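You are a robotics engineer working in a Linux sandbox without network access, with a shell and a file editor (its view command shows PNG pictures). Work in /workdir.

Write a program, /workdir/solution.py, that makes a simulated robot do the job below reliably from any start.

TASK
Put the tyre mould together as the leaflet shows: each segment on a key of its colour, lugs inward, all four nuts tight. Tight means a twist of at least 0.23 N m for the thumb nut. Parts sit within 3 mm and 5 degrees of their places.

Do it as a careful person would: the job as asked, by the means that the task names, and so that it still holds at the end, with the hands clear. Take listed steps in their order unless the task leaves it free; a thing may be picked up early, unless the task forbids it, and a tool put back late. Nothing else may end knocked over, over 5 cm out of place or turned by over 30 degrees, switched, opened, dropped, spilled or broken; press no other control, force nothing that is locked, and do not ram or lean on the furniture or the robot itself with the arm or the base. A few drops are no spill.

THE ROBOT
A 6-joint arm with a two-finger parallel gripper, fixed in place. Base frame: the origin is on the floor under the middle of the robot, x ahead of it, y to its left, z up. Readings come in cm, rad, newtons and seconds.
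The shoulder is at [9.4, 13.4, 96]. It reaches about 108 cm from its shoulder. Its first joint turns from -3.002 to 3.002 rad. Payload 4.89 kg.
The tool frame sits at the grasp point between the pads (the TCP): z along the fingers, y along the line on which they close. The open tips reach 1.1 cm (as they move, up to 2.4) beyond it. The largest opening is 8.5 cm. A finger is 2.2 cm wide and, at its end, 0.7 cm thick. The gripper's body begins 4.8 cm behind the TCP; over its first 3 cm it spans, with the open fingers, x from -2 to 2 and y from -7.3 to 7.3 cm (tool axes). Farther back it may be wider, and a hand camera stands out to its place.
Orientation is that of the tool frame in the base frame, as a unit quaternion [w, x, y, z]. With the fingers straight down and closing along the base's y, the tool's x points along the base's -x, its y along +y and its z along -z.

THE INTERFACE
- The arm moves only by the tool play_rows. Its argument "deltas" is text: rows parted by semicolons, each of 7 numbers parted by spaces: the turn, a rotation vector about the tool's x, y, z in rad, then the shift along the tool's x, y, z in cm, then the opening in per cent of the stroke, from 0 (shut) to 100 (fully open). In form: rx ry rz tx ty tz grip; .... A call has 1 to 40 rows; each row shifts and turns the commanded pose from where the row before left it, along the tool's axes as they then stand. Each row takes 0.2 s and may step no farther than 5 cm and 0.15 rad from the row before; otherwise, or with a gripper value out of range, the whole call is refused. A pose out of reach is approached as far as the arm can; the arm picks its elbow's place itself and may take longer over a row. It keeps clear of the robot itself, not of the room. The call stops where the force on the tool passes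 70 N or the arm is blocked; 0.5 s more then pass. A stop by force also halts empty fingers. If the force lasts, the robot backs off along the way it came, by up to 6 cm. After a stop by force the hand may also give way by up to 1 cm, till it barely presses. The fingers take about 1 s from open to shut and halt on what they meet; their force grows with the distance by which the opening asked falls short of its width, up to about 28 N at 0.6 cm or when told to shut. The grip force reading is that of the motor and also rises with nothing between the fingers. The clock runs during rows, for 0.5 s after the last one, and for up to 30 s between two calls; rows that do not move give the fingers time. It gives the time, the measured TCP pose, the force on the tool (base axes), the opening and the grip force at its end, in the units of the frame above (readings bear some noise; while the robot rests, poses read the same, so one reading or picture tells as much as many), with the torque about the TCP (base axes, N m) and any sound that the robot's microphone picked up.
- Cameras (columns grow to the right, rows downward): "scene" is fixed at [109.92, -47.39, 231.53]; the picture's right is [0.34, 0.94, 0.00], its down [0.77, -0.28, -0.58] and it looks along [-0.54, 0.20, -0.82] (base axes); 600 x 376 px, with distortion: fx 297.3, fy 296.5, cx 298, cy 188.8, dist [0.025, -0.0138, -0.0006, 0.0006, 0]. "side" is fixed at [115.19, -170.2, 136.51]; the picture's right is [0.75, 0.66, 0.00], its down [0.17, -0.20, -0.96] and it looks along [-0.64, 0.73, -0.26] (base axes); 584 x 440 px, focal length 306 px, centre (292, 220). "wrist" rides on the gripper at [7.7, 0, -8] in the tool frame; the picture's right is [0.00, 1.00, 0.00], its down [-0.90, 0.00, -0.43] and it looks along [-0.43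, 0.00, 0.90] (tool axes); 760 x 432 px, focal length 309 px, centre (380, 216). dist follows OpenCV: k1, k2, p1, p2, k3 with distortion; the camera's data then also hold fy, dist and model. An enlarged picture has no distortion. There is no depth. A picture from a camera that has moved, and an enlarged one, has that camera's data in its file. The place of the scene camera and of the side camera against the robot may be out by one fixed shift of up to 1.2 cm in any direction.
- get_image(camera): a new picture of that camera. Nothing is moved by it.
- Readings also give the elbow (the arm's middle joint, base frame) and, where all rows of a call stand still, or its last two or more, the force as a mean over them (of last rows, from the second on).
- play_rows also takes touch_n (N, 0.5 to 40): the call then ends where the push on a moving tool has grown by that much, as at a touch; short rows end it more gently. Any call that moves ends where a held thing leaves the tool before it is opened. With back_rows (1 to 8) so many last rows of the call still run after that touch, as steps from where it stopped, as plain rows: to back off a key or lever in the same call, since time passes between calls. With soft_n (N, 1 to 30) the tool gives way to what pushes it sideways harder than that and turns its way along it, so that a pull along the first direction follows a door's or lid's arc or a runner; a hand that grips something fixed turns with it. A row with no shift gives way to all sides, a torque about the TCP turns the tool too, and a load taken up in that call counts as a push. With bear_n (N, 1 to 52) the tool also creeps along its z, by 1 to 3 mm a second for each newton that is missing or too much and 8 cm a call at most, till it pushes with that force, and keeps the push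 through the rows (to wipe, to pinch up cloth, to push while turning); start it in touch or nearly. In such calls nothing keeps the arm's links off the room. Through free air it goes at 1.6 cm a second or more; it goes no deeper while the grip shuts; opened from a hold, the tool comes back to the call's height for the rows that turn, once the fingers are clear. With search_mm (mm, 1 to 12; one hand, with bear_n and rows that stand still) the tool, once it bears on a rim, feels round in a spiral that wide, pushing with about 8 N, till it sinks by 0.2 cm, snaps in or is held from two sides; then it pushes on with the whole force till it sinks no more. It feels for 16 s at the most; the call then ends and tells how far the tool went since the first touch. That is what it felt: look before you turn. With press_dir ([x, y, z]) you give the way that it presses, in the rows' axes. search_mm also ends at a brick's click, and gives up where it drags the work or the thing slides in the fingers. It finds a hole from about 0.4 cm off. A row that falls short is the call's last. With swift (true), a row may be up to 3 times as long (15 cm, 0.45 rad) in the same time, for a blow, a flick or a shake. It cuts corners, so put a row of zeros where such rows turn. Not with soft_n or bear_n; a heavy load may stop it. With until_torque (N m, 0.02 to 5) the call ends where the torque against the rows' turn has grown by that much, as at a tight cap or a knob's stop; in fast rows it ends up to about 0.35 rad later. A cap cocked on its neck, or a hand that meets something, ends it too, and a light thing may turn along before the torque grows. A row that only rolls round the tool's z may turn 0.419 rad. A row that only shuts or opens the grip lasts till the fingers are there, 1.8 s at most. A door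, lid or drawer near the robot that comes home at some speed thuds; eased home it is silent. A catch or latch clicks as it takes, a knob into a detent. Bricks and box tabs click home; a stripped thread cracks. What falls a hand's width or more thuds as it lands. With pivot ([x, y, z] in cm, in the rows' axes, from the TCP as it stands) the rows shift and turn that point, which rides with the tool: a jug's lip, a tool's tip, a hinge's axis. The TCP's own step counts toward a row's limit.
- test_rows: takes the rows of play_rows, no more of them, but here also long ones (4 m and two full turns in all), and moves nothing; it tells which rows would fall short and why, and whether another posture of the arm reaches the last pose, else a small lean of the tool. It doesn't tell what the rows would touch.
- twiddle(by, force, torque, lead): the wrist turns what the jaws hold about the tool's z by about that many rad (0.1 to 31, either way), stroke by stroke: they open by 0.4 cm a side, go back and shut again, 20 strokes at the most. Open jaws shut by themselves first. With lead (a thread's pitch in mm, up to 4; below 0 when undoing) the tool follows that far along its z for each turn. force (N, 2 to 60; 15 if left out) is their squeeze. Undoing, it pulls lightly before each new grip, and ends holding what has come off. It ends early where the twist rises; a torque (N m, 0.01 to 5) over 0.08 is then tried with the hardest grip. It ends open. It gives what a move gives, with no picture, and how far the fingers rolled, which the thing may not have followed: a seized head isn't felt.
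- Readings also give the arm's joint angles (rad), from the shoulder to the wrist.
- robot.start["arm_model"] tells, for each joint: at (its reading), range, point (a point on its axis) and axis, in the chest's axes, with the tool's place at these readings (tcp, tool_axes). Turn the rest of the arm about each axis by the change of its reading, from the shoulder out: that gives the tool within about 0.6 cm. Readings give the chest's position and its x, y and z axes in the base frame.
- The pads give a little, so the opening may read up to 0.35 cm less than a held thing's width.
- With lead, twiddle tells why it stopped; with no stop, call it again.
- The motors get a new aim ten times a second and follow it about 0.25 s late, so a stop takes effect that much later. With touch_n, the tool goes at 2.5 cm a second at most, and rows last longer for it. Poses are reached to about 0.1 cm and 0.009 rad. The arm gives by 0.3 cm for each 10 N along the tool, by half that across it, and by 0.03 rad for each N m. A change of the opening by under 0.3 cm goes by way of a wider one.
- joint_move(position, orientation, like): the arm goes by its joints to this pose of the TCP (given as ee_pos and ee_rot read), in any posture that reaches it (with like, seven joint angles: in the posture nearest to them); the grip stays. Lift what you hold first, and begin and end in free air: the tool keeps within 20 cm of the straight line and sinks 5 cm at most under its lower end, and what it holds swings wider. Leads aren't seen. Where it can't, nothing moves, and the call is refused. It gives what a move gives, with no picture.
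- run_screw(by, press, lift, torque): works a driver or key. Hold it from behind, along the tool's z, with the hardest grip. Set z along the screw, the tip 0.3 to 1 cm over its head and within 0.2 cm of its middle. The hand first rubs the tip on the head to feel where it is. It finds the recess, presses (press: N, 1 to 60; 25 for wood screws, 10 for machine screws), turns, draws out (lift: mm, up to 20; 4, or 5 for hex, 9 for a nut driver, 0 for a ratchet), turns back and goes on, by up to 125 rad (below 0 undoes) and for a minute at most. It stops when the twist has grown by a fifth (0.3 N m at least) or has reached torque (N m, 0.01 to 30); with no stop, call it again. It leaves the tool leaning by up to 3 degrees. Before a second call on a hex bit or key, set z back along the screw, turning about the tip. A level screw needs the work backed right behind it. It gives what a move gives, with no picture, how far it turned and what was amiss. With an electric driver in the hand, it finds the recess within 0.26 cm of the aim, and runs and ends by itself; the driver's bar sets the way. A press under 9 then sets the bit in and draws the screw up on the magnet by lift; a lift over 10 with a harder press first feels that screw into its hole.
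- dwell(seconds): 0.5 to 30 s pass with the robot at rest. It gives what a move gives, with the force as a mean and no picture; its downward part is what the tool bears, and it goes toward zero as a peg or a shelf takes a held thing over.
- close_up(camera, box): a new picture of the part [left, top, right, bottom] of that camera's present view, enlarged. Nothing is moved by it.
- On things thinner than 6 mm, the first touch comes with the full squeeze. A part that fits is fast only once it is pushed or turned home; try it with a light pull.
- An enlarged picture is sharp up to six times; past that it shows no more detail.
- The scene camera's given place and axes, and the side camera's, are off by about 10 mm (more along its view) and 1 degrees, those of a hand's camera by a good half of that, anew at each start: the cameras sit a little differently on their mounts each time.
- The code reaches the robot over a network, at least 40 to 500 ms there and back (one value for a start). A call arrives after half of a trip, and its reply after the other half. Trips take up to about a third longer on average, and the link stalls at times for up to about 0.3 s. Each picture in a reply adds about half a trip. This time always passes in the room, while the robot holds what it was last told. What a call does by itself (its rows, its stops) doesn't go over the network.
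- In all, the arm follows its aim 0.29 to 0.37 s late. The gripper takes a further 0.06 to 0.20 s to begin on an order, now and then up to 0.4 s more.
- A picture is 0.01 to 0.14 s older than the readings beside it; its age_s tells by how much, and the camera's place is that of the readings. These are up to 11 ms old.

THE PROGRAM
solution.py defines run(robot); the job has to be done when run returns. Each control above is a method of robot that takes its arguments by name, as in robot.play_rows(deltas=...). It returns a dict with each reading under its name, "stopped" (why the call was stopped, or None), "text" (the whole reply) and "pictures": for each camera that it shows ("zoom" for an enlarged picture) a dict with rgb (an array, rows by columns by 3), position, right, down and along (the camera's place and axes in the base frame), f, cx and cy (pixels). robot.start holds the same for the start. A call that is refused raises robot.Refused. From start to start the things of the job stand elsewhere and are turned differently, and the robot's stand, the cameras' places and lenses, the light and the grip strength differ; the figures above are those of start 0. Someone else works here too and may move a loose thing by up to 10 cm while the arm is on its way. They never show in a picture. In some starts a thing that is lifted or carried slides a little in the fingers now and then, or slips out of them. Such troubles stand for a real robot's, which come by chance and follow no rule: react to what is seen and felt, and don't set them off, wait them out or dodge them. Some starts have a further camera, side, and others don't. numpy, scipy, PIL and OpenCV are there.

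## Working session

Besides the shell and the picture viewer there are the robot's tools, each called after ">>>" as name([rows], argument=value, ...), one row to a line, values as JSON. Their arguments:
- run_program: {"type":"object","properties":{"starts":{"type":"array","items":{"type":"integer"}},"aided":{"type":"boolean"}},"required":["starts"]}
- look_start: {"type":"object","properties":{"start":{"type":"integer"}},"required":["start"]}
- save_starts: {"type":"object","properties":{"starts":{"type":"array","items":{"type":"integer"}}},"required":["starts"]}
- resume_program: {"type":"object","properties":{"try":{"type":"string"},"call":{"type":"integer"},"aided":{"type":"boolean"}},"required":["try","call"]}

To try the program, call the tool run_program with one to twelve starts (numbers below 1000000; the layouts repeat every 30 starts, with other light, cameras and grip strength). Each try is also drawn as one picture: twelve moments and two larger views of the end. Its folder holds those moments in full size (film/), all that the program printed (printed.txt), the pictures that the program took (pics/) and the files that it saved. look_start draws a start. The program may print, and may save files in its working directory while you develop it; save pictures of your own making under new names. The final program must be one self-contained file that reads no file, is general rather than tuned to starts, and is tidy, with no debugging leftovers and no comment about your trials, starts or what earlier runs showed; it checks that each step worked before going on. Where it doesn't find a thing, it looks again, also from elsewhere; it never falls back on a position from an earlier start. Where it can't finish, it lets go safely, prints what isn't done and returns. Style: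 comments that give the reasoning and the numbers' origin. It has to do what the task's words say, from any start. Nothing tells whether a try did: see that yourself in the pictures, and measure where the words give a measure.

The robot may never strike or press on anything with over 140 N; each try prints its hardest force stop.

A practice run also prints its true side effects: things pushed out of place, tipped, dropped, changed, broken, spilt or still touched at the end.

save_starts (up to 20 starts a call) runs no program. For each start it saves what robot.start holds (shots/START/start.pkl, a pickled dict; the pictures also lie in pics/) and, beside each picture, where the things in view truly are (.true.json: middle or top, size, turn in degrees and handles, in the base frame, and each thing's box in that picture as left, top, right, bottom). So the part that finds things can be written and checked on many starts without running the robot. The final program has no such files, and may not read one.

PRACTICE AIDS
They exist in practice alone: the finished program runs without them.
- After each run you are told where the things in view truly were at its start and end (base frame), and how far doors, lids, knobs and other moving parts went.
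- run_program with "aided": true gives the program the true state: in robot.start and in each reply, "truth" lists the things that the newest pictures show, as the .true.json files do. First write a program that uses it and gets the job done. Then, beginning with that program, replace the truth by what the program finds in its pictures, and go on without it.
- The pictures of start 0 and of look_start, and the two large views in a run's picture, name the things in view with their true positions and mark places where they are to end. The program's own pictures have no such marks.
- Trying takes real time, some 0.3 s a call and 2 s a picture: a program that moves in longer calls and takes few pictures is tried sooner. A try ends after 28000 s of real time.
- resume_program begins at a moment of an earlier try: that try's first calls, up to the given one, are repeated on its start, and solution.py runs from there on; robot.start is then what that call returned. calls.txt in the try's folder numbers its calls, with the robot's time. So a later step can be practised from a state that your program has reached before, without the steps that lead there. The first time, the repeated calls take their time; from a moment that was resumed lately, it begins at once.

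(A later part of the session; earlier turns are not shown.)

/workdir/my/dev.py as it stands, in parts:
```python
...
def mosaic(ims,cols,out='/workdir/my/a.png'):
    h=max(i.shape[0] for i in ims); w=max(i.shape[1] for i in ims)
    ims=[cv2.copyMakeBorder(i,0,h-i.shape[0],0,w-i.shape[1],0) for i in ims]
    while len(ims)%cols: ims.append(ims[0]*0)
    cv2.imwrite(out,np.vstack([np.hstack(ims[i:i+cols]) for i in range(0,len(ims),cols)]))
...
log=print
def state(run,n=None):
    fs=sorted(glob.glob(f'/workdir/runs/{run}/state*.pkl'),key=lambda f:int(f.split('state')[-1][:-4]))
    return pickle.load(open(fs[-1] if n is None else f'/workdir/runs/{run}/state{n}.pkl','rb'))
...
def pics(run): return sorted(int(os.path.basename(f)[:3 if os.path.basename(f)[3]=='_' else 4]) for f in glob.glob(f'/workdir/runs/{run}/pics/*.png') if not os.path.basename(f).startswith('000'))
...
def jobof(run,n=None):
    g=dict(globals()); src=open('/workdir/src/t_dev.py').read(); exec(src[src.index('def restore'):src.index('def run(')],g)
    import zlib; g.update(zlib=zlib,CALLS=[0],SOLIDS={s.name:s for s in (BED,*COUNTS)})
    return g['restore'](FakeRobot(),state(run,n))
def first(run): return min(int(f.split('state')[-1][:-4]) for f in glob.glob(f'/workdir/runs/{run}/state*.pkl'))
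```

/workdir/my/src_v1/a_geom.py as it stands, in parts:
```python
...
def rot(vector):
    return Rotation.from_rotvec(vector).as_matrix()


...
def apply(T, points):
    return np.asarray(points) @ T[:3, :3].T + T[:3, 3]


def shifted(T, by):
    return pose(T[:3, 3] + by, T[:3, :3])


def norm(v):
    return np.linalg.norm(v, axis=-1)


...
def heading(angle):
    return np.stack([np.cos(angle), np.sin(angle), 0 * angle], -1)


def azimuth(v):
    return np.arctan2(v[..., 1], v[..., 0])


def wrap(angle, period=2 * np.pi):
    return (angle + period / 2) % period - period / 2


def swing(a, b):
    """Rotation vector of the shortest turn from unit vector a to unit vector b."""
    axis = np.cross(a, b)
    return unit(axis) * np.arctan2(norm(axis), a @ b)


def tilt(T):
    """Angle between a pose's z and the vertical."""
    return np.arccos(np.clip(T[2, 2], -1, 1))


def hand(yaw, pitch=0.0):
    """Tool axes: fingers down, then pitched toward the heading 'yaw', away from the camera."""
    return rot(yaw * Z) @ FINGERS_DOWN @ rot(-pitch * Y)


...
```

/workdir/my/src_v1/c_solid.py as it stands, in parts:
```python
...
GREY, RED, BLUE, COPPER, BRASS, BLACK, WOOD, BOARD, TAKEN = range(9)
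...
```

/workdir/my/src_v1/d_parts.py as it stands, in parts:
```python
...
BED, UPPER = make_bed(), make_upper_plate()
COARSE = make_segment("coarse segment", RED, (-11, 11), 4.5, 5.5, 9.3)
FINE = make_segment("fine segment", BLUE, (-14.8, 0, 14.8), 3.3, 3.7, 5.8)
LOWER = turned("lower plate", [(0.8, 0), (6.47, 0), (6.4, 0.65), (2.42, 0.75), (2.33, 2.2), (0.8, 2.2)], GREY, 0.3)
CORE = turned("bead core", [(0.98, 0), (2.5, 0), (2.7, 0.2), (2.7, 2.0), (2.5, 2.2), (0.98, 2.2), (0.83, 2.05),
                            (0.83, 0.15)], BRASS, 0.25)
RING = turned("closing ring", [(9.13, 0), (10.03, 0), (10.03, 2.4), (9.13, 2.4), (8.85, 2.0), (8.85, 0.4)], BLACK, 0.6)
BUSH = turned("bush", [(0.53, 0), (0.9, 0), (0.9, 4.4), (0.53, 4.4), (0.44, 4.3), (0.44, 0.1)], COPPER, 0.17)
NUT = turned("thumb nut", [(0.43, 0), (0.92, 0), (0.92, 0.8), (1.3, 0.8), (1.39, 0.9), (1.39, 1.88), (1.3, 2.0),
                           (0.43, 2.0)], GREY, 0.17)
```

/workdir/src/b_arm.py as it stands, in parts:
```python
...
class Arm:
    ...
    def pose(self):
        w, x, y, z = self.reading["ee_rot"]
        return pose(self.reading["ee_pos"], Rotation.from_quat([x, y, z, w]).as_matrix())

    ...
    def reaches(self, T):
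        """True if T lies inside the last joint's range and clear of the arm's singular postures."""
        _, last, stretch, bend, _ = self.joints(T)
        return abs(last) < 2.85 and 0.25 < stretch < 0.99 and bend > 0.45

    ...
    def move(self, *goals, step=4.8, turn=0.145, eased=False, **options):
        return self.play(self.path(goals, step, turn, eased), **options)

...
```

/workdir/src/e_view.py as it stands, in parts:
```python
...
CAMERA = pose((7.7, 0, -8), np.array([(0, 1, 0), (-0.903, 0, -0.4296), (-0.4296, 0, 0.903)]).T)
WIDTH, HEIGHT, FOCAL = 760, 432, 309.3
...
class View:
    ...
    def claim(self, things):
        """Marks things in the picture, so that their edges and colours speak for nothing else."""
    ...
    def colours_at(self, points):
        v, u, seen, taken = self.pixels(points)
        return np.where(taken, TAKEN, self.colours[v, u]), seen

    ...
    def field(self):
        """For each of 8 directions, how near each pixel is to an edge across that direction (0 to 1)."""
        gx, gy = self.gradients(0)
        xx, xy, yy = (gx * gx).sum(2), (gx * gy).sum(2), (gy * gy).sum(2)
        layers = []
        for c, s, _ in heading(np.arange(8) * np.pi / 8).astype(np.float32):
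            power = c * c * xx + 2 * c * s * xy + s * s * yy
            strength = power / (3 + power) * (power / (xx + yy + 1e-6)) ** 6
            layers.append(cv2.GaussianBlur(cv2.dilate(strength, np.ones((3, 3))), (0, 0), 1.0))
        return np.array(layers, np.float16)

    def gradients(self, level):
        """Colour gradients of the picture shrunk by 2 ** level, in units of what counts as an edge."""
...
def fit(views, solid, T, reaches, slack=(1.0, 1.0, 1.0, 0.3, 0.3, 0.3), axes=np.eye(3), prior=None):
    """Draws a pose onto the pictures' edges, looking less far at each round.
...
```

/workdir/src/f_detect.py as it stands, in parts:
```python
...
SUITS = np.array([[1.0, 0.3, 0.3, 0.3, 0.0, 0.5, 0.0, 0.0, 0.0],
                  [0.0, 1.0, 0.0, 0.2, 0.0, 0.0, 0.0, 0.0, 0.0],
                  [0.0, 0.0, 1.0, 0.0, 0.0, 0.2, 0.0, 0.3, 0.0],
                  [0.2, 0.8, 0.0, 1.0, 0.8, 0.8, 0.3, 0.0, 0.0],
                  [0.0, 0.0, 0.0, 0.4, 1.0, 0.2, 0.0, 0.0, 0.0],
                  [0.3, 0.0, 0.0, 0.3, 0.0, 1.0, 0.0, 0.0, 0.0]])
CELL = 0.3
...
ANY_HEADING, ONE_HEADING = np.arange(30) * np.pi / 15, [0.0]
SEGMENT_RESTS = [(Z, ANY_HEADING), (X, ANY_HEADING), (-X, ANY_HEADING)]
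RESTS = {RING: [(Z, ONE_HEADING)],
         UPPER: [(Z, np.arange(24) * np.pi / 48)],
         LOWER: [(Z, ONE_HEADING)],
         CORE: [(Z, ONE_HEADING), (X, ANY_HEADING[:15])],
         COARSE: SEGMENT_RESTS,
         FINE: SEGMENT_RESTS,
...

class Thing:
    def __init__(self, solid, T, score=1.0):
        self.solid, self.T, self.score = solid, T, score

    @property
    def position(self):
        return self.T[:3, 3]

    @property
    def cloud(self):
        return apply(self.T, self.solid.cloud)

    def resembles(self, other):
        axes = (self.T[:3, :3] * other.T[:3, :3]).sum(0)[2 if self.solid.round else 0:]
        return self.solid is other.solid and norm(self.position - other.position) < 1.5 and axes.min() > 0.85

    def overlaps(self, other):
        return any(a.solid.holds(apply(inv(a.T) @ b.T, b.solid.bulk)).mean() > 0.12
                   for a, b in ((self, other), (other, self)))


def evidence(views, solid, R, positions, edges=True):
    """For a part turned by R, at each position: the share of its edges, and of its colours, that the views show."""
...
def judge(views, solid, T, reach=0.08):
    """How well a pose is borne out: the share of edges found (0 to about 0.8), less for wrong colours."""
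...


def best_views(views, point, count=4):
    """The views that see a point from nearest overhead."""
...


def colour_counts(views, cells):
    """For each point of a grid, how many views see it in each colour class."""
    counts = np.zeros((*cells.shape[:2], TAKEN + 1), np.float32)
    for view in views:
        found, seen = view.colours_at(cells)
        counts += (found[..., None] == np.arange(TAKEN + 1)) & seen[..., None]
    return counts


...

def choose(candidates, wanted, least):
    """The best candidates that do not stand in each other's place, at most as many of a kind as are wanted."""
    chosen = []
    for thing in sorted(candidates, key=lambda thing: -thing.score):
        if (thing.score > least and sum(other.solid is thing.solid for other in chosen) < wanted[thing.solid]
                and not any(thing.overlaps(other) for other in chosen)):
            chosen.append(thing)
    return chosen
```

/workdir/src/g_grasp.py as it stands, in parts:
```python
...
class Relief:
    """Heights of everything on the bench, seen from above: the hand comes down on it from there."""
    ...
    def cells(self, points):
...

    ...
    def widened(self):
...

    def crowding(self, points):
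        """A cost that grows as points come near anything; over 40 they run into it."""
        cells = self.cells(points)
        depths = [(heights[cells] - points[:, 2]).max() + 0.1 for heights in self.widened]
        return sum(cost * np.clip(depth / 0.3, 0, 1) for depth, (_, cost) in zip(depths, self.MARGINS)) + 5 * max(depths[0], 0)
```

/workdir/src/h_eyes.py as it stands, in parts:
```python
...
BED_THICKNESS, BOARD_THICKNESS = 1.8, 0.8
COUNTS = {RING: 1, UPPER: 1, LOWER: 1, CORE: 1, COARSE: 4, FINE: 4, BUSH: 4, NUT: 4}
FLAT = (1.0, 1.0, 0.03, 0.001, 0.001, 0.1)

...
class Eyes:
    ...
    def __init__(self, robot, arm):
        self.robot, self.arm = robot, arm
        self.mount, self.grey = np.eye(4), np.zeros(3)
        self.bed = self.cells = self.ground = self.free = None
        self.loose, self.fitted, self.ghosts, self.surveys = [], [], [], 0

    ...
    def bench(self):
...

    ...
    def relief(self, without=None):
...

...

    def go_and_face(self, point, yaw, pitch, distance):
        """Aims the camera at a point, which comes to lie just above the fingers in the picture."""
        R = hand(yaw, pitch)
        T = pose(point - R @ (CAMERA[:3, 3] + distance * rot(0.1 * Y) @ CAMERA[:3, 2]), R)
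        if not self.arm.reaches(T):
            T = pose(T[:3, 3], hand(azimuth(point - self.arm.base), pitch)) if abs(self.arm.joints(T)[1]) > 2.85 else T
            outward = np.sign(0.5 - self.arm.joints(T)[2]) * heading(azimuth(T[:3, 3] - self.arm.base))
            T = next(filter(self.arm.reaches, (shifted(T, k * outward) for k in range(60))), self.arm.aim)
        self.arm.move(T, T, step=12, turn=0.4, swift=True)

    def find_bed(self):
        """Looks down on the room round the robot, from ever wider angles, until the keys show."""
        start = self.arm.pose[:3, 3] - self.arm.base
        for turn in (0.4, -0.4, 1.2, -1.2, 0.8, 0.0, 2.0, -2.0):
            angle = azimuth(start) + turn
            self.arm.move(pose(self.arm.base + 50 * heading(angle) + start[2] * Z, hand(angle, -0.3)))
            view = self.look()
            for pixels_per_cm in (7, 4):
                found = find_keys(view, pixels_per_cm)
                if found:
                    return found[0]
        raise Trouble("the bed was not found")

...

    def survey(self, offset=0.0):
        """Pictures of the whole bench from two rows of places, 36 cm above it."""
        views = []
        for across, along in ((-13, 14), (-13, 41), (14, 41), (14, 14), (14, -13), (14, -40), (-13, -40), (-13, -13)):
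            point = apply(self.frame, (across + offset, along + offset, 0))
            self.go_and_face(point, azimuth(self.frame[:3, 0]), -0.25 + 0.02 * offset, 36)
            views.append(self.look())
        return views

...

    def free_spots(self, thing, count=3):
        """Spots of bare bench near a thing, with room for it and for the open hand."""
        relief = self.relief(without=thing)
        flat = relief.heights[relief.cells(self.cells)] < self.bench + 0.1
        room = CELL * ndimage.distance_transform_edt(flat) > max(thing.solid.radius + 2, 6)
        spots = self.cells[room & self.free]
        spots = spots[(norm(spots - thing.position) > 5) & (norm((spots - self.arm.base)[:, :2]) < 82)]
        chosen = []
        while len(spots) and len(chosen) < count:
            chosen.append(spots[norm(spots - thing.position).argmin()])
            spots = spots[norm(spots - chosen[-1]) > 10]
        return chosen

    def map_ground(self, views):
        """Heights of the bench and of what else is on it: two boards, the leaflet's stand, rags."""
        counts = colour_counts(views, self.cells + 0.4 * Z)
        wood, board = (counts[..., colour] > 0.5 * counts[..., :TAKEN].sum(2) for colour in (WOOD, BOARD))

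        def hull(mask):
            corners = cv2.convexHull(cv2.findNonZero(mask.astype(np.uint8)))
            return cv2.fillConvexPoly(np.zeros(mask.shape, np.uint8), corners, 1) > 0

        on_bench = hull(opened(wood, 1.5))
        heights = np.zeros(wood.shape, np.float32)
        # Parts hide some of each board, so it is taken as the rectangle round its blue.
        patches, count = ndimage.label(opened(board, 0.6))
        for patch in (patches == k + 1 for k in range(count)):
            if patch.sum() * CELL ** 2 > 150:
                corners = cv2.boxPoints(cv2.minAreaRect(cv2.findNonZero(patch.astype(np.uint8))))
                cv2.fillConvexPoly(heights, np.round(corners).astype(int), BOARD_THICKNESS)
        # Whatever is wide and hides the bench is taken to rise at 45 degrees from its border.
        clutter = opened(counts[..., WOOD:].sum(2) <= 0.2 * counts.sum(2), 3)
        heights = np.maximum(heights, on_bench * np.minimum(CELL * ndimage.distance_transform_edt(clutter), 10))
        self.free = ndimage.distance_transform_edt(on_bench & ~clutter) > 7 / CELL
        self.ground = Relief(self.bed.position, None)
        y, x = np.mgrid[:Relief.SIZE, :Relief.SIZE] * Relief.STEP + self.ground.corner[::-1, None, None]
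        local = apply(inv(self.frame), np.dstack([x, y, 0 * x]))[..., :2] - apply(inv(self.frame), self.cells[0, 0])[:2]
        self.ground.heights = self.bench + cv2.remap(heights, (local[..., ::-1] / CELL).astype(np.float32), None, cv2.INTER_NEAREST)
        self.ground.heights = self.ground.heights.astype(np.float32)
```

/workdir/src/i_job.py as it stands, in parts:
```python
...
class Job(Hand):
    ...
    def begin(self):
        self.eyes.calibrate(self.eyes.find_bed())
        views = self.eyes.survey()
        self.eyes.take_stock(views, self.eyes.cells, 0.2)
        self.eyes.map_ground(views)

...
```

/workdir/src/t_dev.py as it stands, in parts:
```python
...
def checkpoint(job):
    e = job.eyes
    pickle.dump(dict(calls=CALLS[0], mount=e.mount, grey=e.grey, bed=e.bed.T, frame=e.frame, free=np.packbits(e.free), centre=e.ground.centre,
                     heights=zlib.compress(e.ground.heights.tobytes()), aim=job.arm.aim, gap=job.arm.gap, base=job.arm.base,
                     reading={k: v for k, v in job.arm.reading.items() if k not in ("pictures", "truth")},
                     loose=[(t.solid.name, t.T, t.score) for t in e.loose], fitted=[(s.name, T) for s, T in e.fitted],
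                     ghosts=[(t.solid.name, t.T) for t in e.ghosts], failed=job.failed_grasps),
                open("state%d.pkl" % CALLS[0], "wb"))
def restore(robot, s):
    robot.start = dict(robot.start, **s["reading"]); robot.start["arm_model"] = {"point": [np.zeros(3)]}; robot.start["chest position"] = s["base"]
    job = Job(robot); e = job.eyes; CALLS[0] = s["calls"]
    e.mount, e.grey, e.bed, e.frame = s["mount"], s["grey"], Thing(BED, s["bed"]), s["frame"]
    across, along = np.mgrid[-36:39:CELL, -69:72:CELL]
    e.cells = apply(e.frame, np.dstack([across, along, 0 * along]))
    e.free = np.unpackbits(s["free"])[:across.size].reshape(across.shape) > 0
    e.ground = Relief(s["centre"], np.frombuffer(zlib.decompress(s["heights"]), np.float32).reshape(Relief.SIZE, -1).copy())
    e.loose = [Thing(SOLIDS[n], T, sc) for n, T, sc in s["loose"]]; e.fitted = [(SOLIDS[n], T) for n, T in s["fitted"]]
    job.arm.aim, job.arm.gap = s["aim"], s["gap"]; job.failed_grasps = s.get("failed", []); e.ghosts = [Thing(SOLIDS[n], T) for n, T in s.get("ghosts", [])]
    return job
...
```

View /workdir/my/a.png

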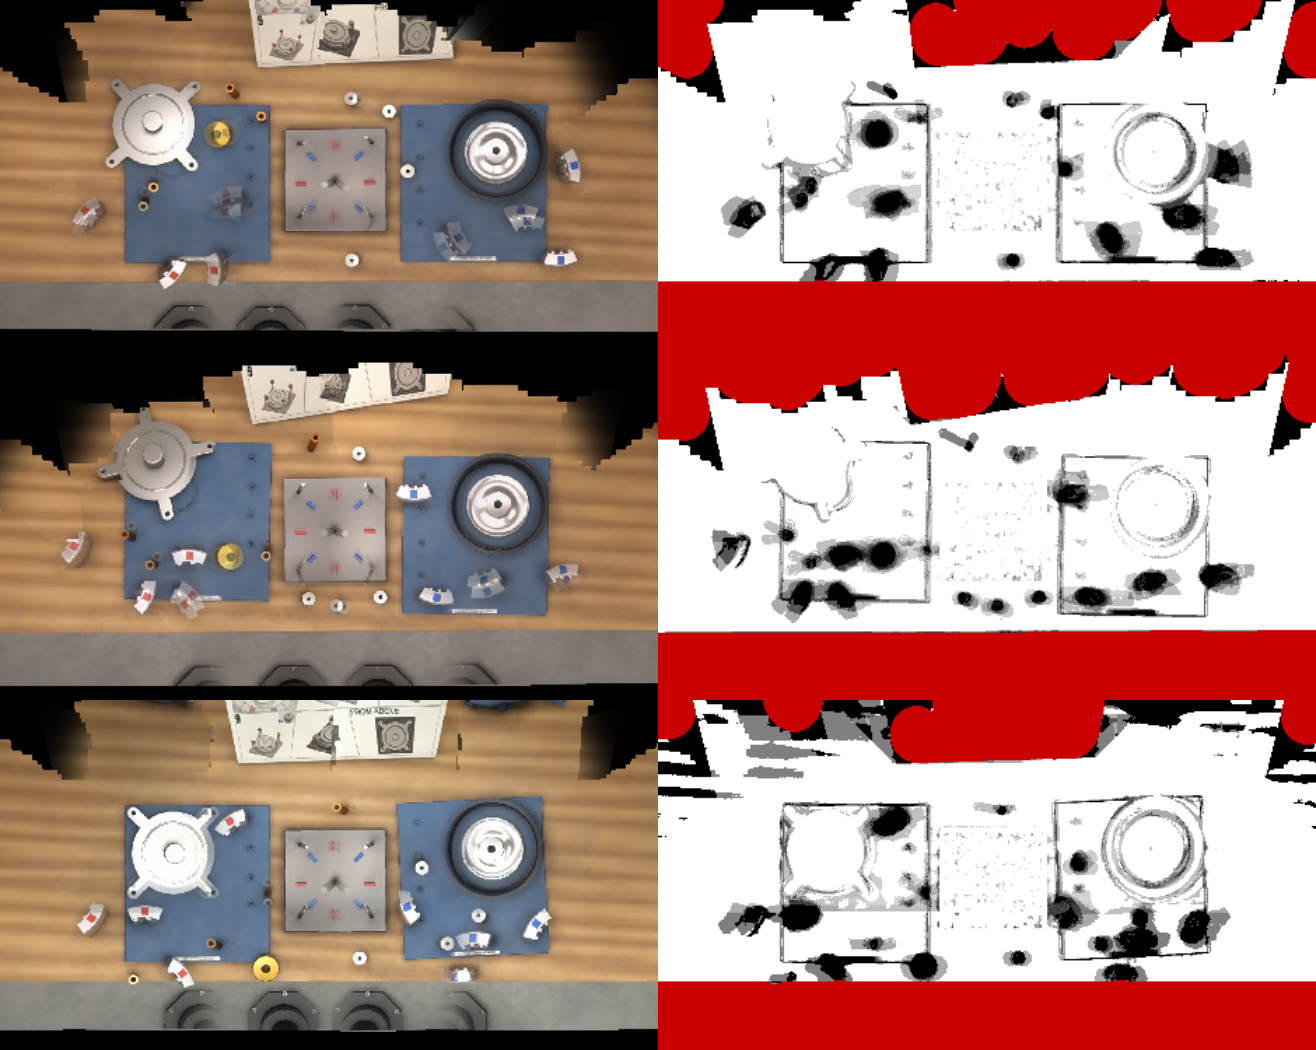

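```bash
cd /workdir; python3 - <<'EOF'
def sub(f,a,b):
    s=open(f).read(); assert s.count(a)==1,(f,a,s.count(a)); open(f,'w').write(s.replace(a,b))
def between(f,a,b,new):
    s=open(f).read(); i=s.index(a); j=s.index(b,i) if b else len(s); open(f,'w').write(s[:i]+new+s[j:])
# ---- view
sub('src/e_view.py','''        gx, gy = self.gradients(0)
        xx''','''        gx, gy = self.gradients(int(self.focal > 1.2 * FOCAL))
        xx''')
sub('src/e_view.py','''            layers.append(cv2.GaussianBlur(cv2.dilate(strength, np.ones((3, 3))), (0, 0), 1.0))''','''            layers.append(cv2.resize(cv2.GaussianBlur(cv2.dilate(strength, np.ones((3, 3))), (0, 0), 1.0), (WIDTH, HEIGHT)))''')
# ---- detect
sub('src/f_detect.py','''class Thing:''','''
def any_rests(solid):
    """Ways of lying about 25 degrees apart, for a part that leans on something."""
    ups = [np.sin(slope) * heading(np.array(angle)) + np.cos(slope) * Z for slope in np.radians(np.arange(0, 181, 22.5))
           for angle in np.linspace(0, 2 * np.pi, 1 if solid.round else int(12 * np.sin(slope)) + 1, endpoint=False)]
    return [(up, ANY_HEADING[::2]) for up in ups if up[2] > (0.6 if solid.radius > 6 else -2)]


def resting_on(up):
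    """A turn that makes a part's direction 'up' point upward."""
    return rot(swing(up, Z)) if up[2] > -0.999 else rot(np.pi * X)


class Thing:''')
between('src/f_detect.py','def colour_counts','def choose','''def colour_counts(views, points):
    """For each point, how many views see it in each colour class."""
    counts = np.zeros((*points.shape[:-1], TAKEN + 1), np.float32)
    for view in views:
        found, seen = view.colours_at(points)
        counts += (found[..., None] == np.arange(TAKEN + 1)) & seen[..., None]
    return counts


def grown(mask, radius):
    return ndimage.distance_transform_edt(~mask) <= radius / CELL if mask.any() else mask


def opened(mask, radius):
    """What is left of a mask of cells where a disc of that radius fits into it."""
    return grown(ndimage.distance_transform_edt(mask) > radius / CELL, radius)


def likely_cells(views, solid, R, cells, allowed):
    """Cells round which a part's upper side would have its colour in most views."""
    level = np.median(solid.skin[solid.skin_normals @ R[2] > 0.6] @ R[2])
    radius = {RING: 9.6, UPPER: 7.0, LOWER: 5.0, CORE: 1.0}.get(solid, 0.6)
    counts, needed = np.zeros((*allowed.shape, TAKEN + 1), np.float32), grown(allowed, radius + CELL)
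    counts[needed] = colour_counts(views, cells[needed] + level * Z)
    size = int(radius / CELL + 0.5)
    circle = cv2.circle(np.zeros((2 * size + 1,) * 2, np.float32), (size, size), size, 1)
    suits, seen = (cv2.filter2D(counts @ weights.astype(np.float32), -1, circle / circle.sum())
                   for weights in (SUITS[np.bincount(solid.colours).argmax()], np.ones(TAKEN + 1)))
    return allowed & (suits > 0.55 * seen) & (seen > 0.8)


def find_seeds(views, solid, rests, cells, allowed, relief):
    """Rough poses, best first, of a part that rests on the relief over an allowed cell."""
    seeds, floor = [], relief.under(cells, 1)
    for up, headings in rests:
        rest = resting_on(up)
        likely = likely_cells(views, solid, rest, floor + (0.2 - (solid.cloud @ up).min()) * Z, allowed)
        patches, _ = ndimage.label(likely)
        rows, columns = np.nonzero(likely)
        tiles = patches[likely] * 10000 + rows // 40 * 100 + columns // 40
        for tile in np.unique(tiles):
            spots = cells[likely][tiles == tile]
            near = best_views(views, spots.mean(0) + 2 * Z)
            for angle in headings if near and len(spots) > 2 else ():
                R = rot(angle * Z) @ rest
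                positions = relief.resting(solid.cloud[::len(solid.cloud) // 80] @ R.T, spots)
                positions = np.vstack([positions + lift * Z for lift in (-0.45, 0, 0.45)])
                scores = np.prod(evidence(near, solid, R, positions), 0)
                for _ in range(3):
                    best = scores.argmax()
                    seeds.append((scores[best], pose(positions[best], R)))
                    scores[norm(positions - positions[best]) < max(2, solid.radius)] = 0
    return [T for score, T in sorted(seeds, key=lambda seed: -seed[0]) if score > 0.12]


def follow_up(views, solid, seeds, per_place):
    """Fits the best seeds; several at each place, since one may have the part the wrong way round."""
    found, tried = [], []
    for T in seeds:
        rivals = [other for other in tried if norm(other.position - T[:3, 3]) < 0.7 * solid.radius]
        if len(rivals) >= per_place or any(Thing(solid, T).resembles(other) for other in rivals):
            continue
        tried.append(Thing(solid, T))
        near = best_views(views, T[:3, 3])
        scale = 1.5 if solid.radius > 3 else 1
        T, _ = fit(near, solid, T, scale * np.array([0.3, 0.3, 0.25, 0.2, 0.2, 0.15, 0.15, 0.1, 0.1, 0.07, 0.05, 0.05]))
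        found.append(Thing(solid, T, judge(near, solid, T)))
        if len(found) >= 5 * per_place:
            break
    return found


''')
sub('src/f_detect.py','''SEGMENT_RESTS = [(Z, ANY_HEADING), (X, ANY_HEADING), (-X, ANY_HEADING)]''','''SEGMENT_RESTS = [(Z, ANY_HEADING), (X, ANY_HEADING), (-X, ANY_HEADING)]''')
sub('src/g_grasp.py','''    def crowding(self''','''    def under(self, points, margin=0):
        """The points put on the relief; 'margin' picks one of the MARGINS."""
        return points * (1, 1, 0) + self.widened[margin][self.cells(points)][..., None] * Z

    def resting(self, cloud, spots):
        """Where a cloud's origin comes to rest when it is let down over each spot."""
        return spots * (1, 1, 0) + (self.heights[self.cells(spots[:, None] + cloud)] - cloud[:, 2]).max(1)[:, None] * Z

    def crowding(self''')
# ---- eyes
between('src/h_eyes.py','    def go_and_face','    def find_bed','''    def go_and_face(self, point, yaw, pitch, distance):
        """Aims the camera at a point, which comes to lie just above the fingers in the picture.

        Where the arm can't take that view, it turns outward and leans: out for a far point, back for a near one."""
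        outward = azimuth(point - self.arm.base)
        lean = 0.5 if norm((point - self.arm.base)[:2]) > 55 else -0.9
        for share in np.linspace(0, 1, 21):
            R = hand(yaw + share * wrap(outward - yaw), pitch + share * (lean - pitch))
            T = pose(point - R @ (CAMERA[:3, 3] + distance * rot(0.1 * Y) @ CAMERA[:3, 2]), R)
            if self.arm.reaches(T):
                # It keeps at least as high as it ends, which is well over the mould and the leaflet's foot.
                raised = shifted(self.arm.aim, max(0, min(T[2, 3], self.bench_guess + 15) - self.arm.aim[2, 3]) * Z)
                self.arm.move(raised, T, T, step=12, turn=0.4, swift=True)
                return

''')
sub('src/h_eyes.py','''                # It keeps at least as high as it ends, which is well over the mould and the leaflet's foot.
                raised = shifted(self.arm.aim, max(0, min(T[2, 3], self.bench_guess + 15) - self.arm.aim[2, 3]) * Z)
''','''                raised = shifted(self.arm.aim, max(0, T[2, 3] - self.arm.aim[2, 3]) * Z)
''')
between('src/h_eyes.py','    def survey','    def free_spots','''    def survey(self):
        """Pictures of the whole bench from two rows of places 36 cm above it, a little elsewhere each time."""
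        views, offset = [], (0, 5, -5)[self.surveys % 3]
        self.surveys += 1
        for across, along in ((-13, 14), (-13, 41), (12, 41), (12, 14), (12, -13), (12, -40), (-13, -40), (-13, -13)):
            point = apply(self.frame, (across + offset / 2, along + offset, 0))
            self.go_and_face(point, azimuth(self.frame[:3, 0]), -0.25, 36)
            views.append(self.look())
        return views

    def look_round(self, point):
        """Enlarged pictures of a spot from three sides."""
        views, self.rounds = [], self.rounds + 1
        for yaw, pitch in ((-1.3, -0.05), (0.0, -0.4), (1.3, 0.05))[::(-1) ** self.rounds]:
            self.go_and_face(point, azimuth(point - self.arm.base) + yaw + 0.3 * np.sin(self.rounds), pitch, 30)
            views.append(self.look(point, 13))
        return views

    def missing(self, solid):
        return COUNTS[solid] - sum(thing.solid is solid for thing in self.mould + self.loose)

    def within(self, point, radius):
        return norm((self.cells - point)[..., :2]) < radius

    def strike_off(self, views, things):
        """Forgets the parts that the pictures no longer show in their places."""
        for thing in things:
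            near = best_views(views, thing.position)
            if len(near) > 1 and judge(near, thing.solid, thing.T, 0.12) < 0.15:
                log("  gone", thing.solid.name, thing.position)  #dbg
                self.loose.remove(thing)

    def take_stock(self, views, allowed, least, groups=GROUPS, thorough=0):
        """Adds the missing parts that the pictures show, the big ones first.

        Thorough, it also looks for them on top of what is known (1), and leaning in any way (2)."""
        for view in views:
            view.margin = -0.8 if thorough else 500
            view.claim(self.mould + self.loose)
        for kinds in groups:
            wanted, found = {solid: self.missing(solid) for solid in kinds}, []
            for solid in [solid for solid in kinds if wanted[solid] > 0]:
                rests = any_rests(solid) if thorough > 1 else RESTS[solid]
                seeds = find_seeds(views, solid, rests, self.cells, allowed, self.relief() if thorough else self.ground)
                found += follow_up(views, solid, seeds, 20 if thorough > 1 else 6)
            found = [thing for thing in found if not any(map(thing.overlaps, self.mould + self.loose))]
            for thing in found:
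                thing.score -= 0.1 * sum(map(thing.resembles, self.ghosts))
            chosen = choose(found, wanted, least)
            for thing in chosen:
                self.loose.append(thing)
                for view in views:
                    view.claim([thing])
                log("  found", thing.solid.name, thing.position, "tilt %.0f score %.2f" % (np.degrees(tilt(thing.T)), thing.score), "thorough" * thorough)  #dbg
            for thing in choose([t for t in found if not any(map(t.overlaps, chosen))], {s: 1 for s in kinds}, 0.25): log("    (not)", thing.solid.name, thing.position, "tilt %.0f score %.2f" % (np.degrees(tilt(thing.T)), thing.score))  #dbg

    def unexplained(self, views):
        """Cells over which most views see neither bench nor board nor a known part."""
        for view in views:
            view.margin = 500
            view.claim(self.mould + self.loose)
        blobs = np.zeros(self.allowed.shape, bool)
        for height in (0.3, 1.8, 4.2):
            counts = colour_counts(views, self.ground.under(self.cells) + height * Z)
            blobs |= opened(counts[..., :WOOD].sum(2) > 0.7 * counts.sum(2), 0.5)
        return blobs & self.allowed

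    def search(self, point=None, views=None):
        """Looks for what is missing: near a point, then wherever something unknown shows, and then ever harder."""
        looks = []

        def look_at(spot):
            looks.append((self.look_round(spot * (1, 1, 0) + (self.bench + 2) * Z), self.allowed & self.within(spot, 12)))
            log("  look at", spot[:2])  #dbg
            self.strike_off(looks[-1][0], [thing for thing in self.loose if norm((thing.position - spot)[:2]) < 10])
            self.take_stock(*looks[-1], SURE)

        def done():
            return not any(map(self.missing, COUNTS))

        if point is not None:
            look_at(point)
            self.take_stock(*looks[0], SURE, thorough=1)
        if done():
            return
        views = views or self.survey()
        self.strike_off(views, list(self.loose))
        self.take_stock(views, self.allowed, 0.35, GROUPS[:3])
        blobs = self.unexplained(views)
        # Blobs near the bed count more: far ones are mostly glare on the bench.
        weight = np.exp(-(norm(self.cells - self.bed.position) / 60) ** 2)
        while blobs.any() and not done() and len(looks) < 16:
            best = ndimage.gaussian_filter(blobs * weight, 5 / CELL).argmax()
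            spot = self.cells.reshape(-1, 3)[best]
            look_at(spot)
            blobs &= ~self.within(spot, 10)
            blobs = opened(blobs & ~self.covered(), 0.5)
            if looks[:-1] and not self.unexplained(looks[-1][0])[looks[-1][1]].any():
                looks.pop()
        if not done():
            look_at(self.bed.position)
        for thorough, least in ((1, SURE), (2, SURE), (1, 0.28)):
            for look in looks:
                if not done():
                    self.take_stock(*look, least, thorough=thorough)

    def covered(self):
        """Cells under, or close beside, the known parts."""
        return self.relief().under(self.cells, 4)[..., 2] > self.ground.under(self.cells, 4)[..., 2] + 0.3

''')
between('src/h_eyes.py','    def map_ground',None,'''    def map_bench(self, views):
        """Maps the bench and what else is on it: two boards, the leaflet, rags."""
        counts = colour_counts(views, self.cells + 0.4 * Z)
        wood, board = (counts[..., colour] > 0.5 * counts.sum(2) for colour in (WOOD, BOARD))
        corners = cv2.convexHull(cv2.findNonZero(opened(wood, 1.5).astype(np.uint8)))
        on_bench = cv2.fillConvexPoly(np.zeros(wood.shape, np.uint8), corners, 1) > 0
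        heights = np.zeros(wood.shape, np.float32)
        # Parts hide some of each board, so it is taken as the rectangle round its blue.
        patches, count = ndimage.label(opened(board, 0.6))
        for patch in (patches == k + 1 for k in range(count)):
            if patch.sum() * CELL ** 2 > 150:
                corners = cv2.boxPoints(cv2.minAreaRect(cv2.findNonZero(patch.astype(np.uint8))))
                cv2.fillConvexPoly(heights, np.round(corners).astype(int), BOARD_THICKNESS)
        self.set_ground(heights)
        self.take_stock(views, on_bench, 0.3, GROUPS[:3])
        # Whatever else is wide and hides the bench is clutter; the leaflet's drawings must not pass for parts.
        counts = colour_counts(views, self.cells + 0.4 * Z)
        hidden = counts[..., WOOD:].sum(2) <= 0.2 * counts.sum(2)
        floor = ~on_bench & ((self.cells - self.bed.position) @ self.frame[:3, 0] < 0)
        wide = grown(opened(hidden & ~floor, 5), 4) & (heights == 0)
        clutter = wide & hidden
        self.set_ground(np.maximum(heights, on_bench * np.minimum(CELL * ndimage.distance_transform_edt(clutter), 10)))
        self.allowed = grown(on_bench, 0.6) & ~grown(opened(clutter, 1), 0.6) & self.within(self.arm.base, 105)
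        self.free = ~grown(~on_bench | wide, 5)

    def set_ground(self, heights):
        """Carries heights over the bench from the cells' grid to the relief's."""
        self.ground = Relief(self.bed.position, None)
        y, x = np.mgrid[:Relief.SIZE, :Relief.SIZE] * Relief.STEP + self.ground.corner[::-1, None, None]
        local = (np.dstack([x, y, 0 * x]) - self.cells[0, 0]) @ self.frame[:3, 1::-1]
        heights = cv2.remap(heights.astype(np.float32), (local / CELL).astype(np.float32), None, cv2.INTER_NEAREST)
        self.ground.heights = heights + np.float32(self.bench)
''')
sub('src/h_eyes.py','''FLAT = (''','''GROUPS = ((RING,), (UPPER,), (LOWER,), (CORE,), (COARSE, FINE), (BUSH,), (NUT,))
SURE = 0.38  # in close pictures parts score 0.45 to 0.7, chance likenesses under 0.3
FLAT = (''')
sub('src/h_eyes.py','''        self.bed = self.cells = self.ground = self.free = None
        self.loose, self.fitted, self.ghosts, self.surveys = [], [], [], 0''','''        self.bed = self.frame = self.cells = self.ground = self.allowed = self.free = None
        self.loose, self.fitted = [], []
        self.ghosts = []  # parts that were not there when the hand came for them
        self.surveys = self.rounds = 0''')
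sub('src/i_job.py','''        self.eyes.take_stock(views, self.eyes.cells, 0.2)
        self.eyes.map_ground(views)''','''        self.eyes.map_bench(views)
        self.eyes.search(views=views)''')
sub('src/t_dev.py','free=np.packbits(e.free),','free=np.packbits(e.free), allowed=np.packbits(e.allowed),')
sub('src/t_dev.py','''    e.ground = Relief''','''    e.allowed = np.unpackbits(s.get("allowed", s["free"]))[:across.size].reshape(across.shape) > 0
    e.ground = Relief''')
EOF
cat > my/t13.py <<'EOF'
exec(open('/workdir/my/dev.py').read())
ims=[]
for run in ['014_start0','014_start2','014_start4']:
    job=jobof(run,first(run)); e=job.eyes; S=state(run,first(run)); e.loose=[]
    V=[view(run,n,8.5,S) for n in pics(run)[5:13]]
    t0=time.time(); e.map_bench(V); b=e.unexplained(V); print(time.time()-t0)
    im=np.dstack([e.allowed*90+e.free*60,b*200+e.covered()*50,(e.ground.under(e.cells)[...,2]-e.bench).clip(0,2)*120]).astype(np.uint8)
    weight = np.exp(-(norm(e.cells - e.bed.position) / 60) ** 2)
    while b.any():
        best = ndimage.gaussian_filter(b * weight, 5 / CELL).argmax(); spot=e.cells.reshape(-1,3)[best]; b&=~e.within(spot,10); b=opened(b,0.5)
        cv2.circle(im,divmod(int(best),b.shape[1])[::-1],33,(255,255,255))
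    ims+=[im[::-1,::-1]]
mosaic(ims,2)
EOF
python3 my/t13.py 2>&1 | cut -c1-100
```

```text
  found closing ring [88.347 18.622 76.142] tilt 0 score 0.58 
  found upper plate [41.002 74.902 76.589] tilt 4 score 0.49 
  found lower plate [88.388 18.646 76.029] tilt 1 score 0.52 
7.873720407485962
  found closing ring [81.068 31.743 76.178] tilt 0 score 0.50 
  found upper plate [36.256 90.331 76.653] tilt 4 score 0.44 
  found lower plate [81.238 31.869 75.849] tilt 2 score 0.49 
6.393217325210571
  found closing ring [74.925 19.911 76.093] tilt 0 score 0.51 
  found upper plate [25.62  68.137 76.74 ] tilt 0 score 0.49 
  found lower plate [74.919 19.91  76.032] tilt 1 score 0.54 
10.264350175857544
```

View /workdir/my/a.png

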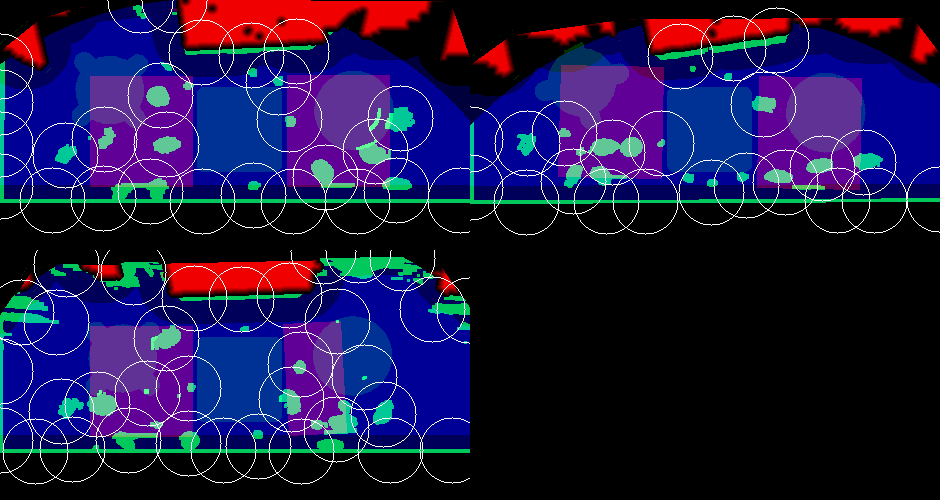

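```bash
cd /workdir; ls; wc -l src/*.py; ls my; ls runs
```

```text
my
pics
runs
shots
solution.py
src
start0
   83 src/a_geom.py
  106 src/b_arm.py
  145 src/c_solid.py
   65 src/d_parts.py
  201 src/e_view.py
  176 src/f_detect.py
  117 src/g_grasp.py
  307 src/h_eyes.py
  362 src/i_job.py
   36 src/t_collect.py
   46 src/t_dev.py
 1644 total
a.png
b.png
build.py
c.png
cal.pkl
cal0.py
cal1.py
det0.png
det28.png
det29.png
dev.py
ext.py
lib0.py
m.py
meas.py
meas2.py
mont.py
o28.txt
o29.txt
rect.py
s_ring.py
s_track.py
src_v1
t1.py
t10.py
t11.py
t12.py
t13.py
t2.py
t3.py
t4.py
t5.py
t6.py
t7.py
t8.py
t9.py
up.pkl
wr0.png
wr1.png
wr2.png
002_start1
004_start0
005_start0
006_start0
007_start1
008_start0
008_start29
009_start0
009_start11
009_start17
009_start21
009_start28
009_start29
009_start3
009_start6
010_start0
010_start1
011_start0
012_start0
013_start0
014_start0
014_start1
014_start2
014_start4
```

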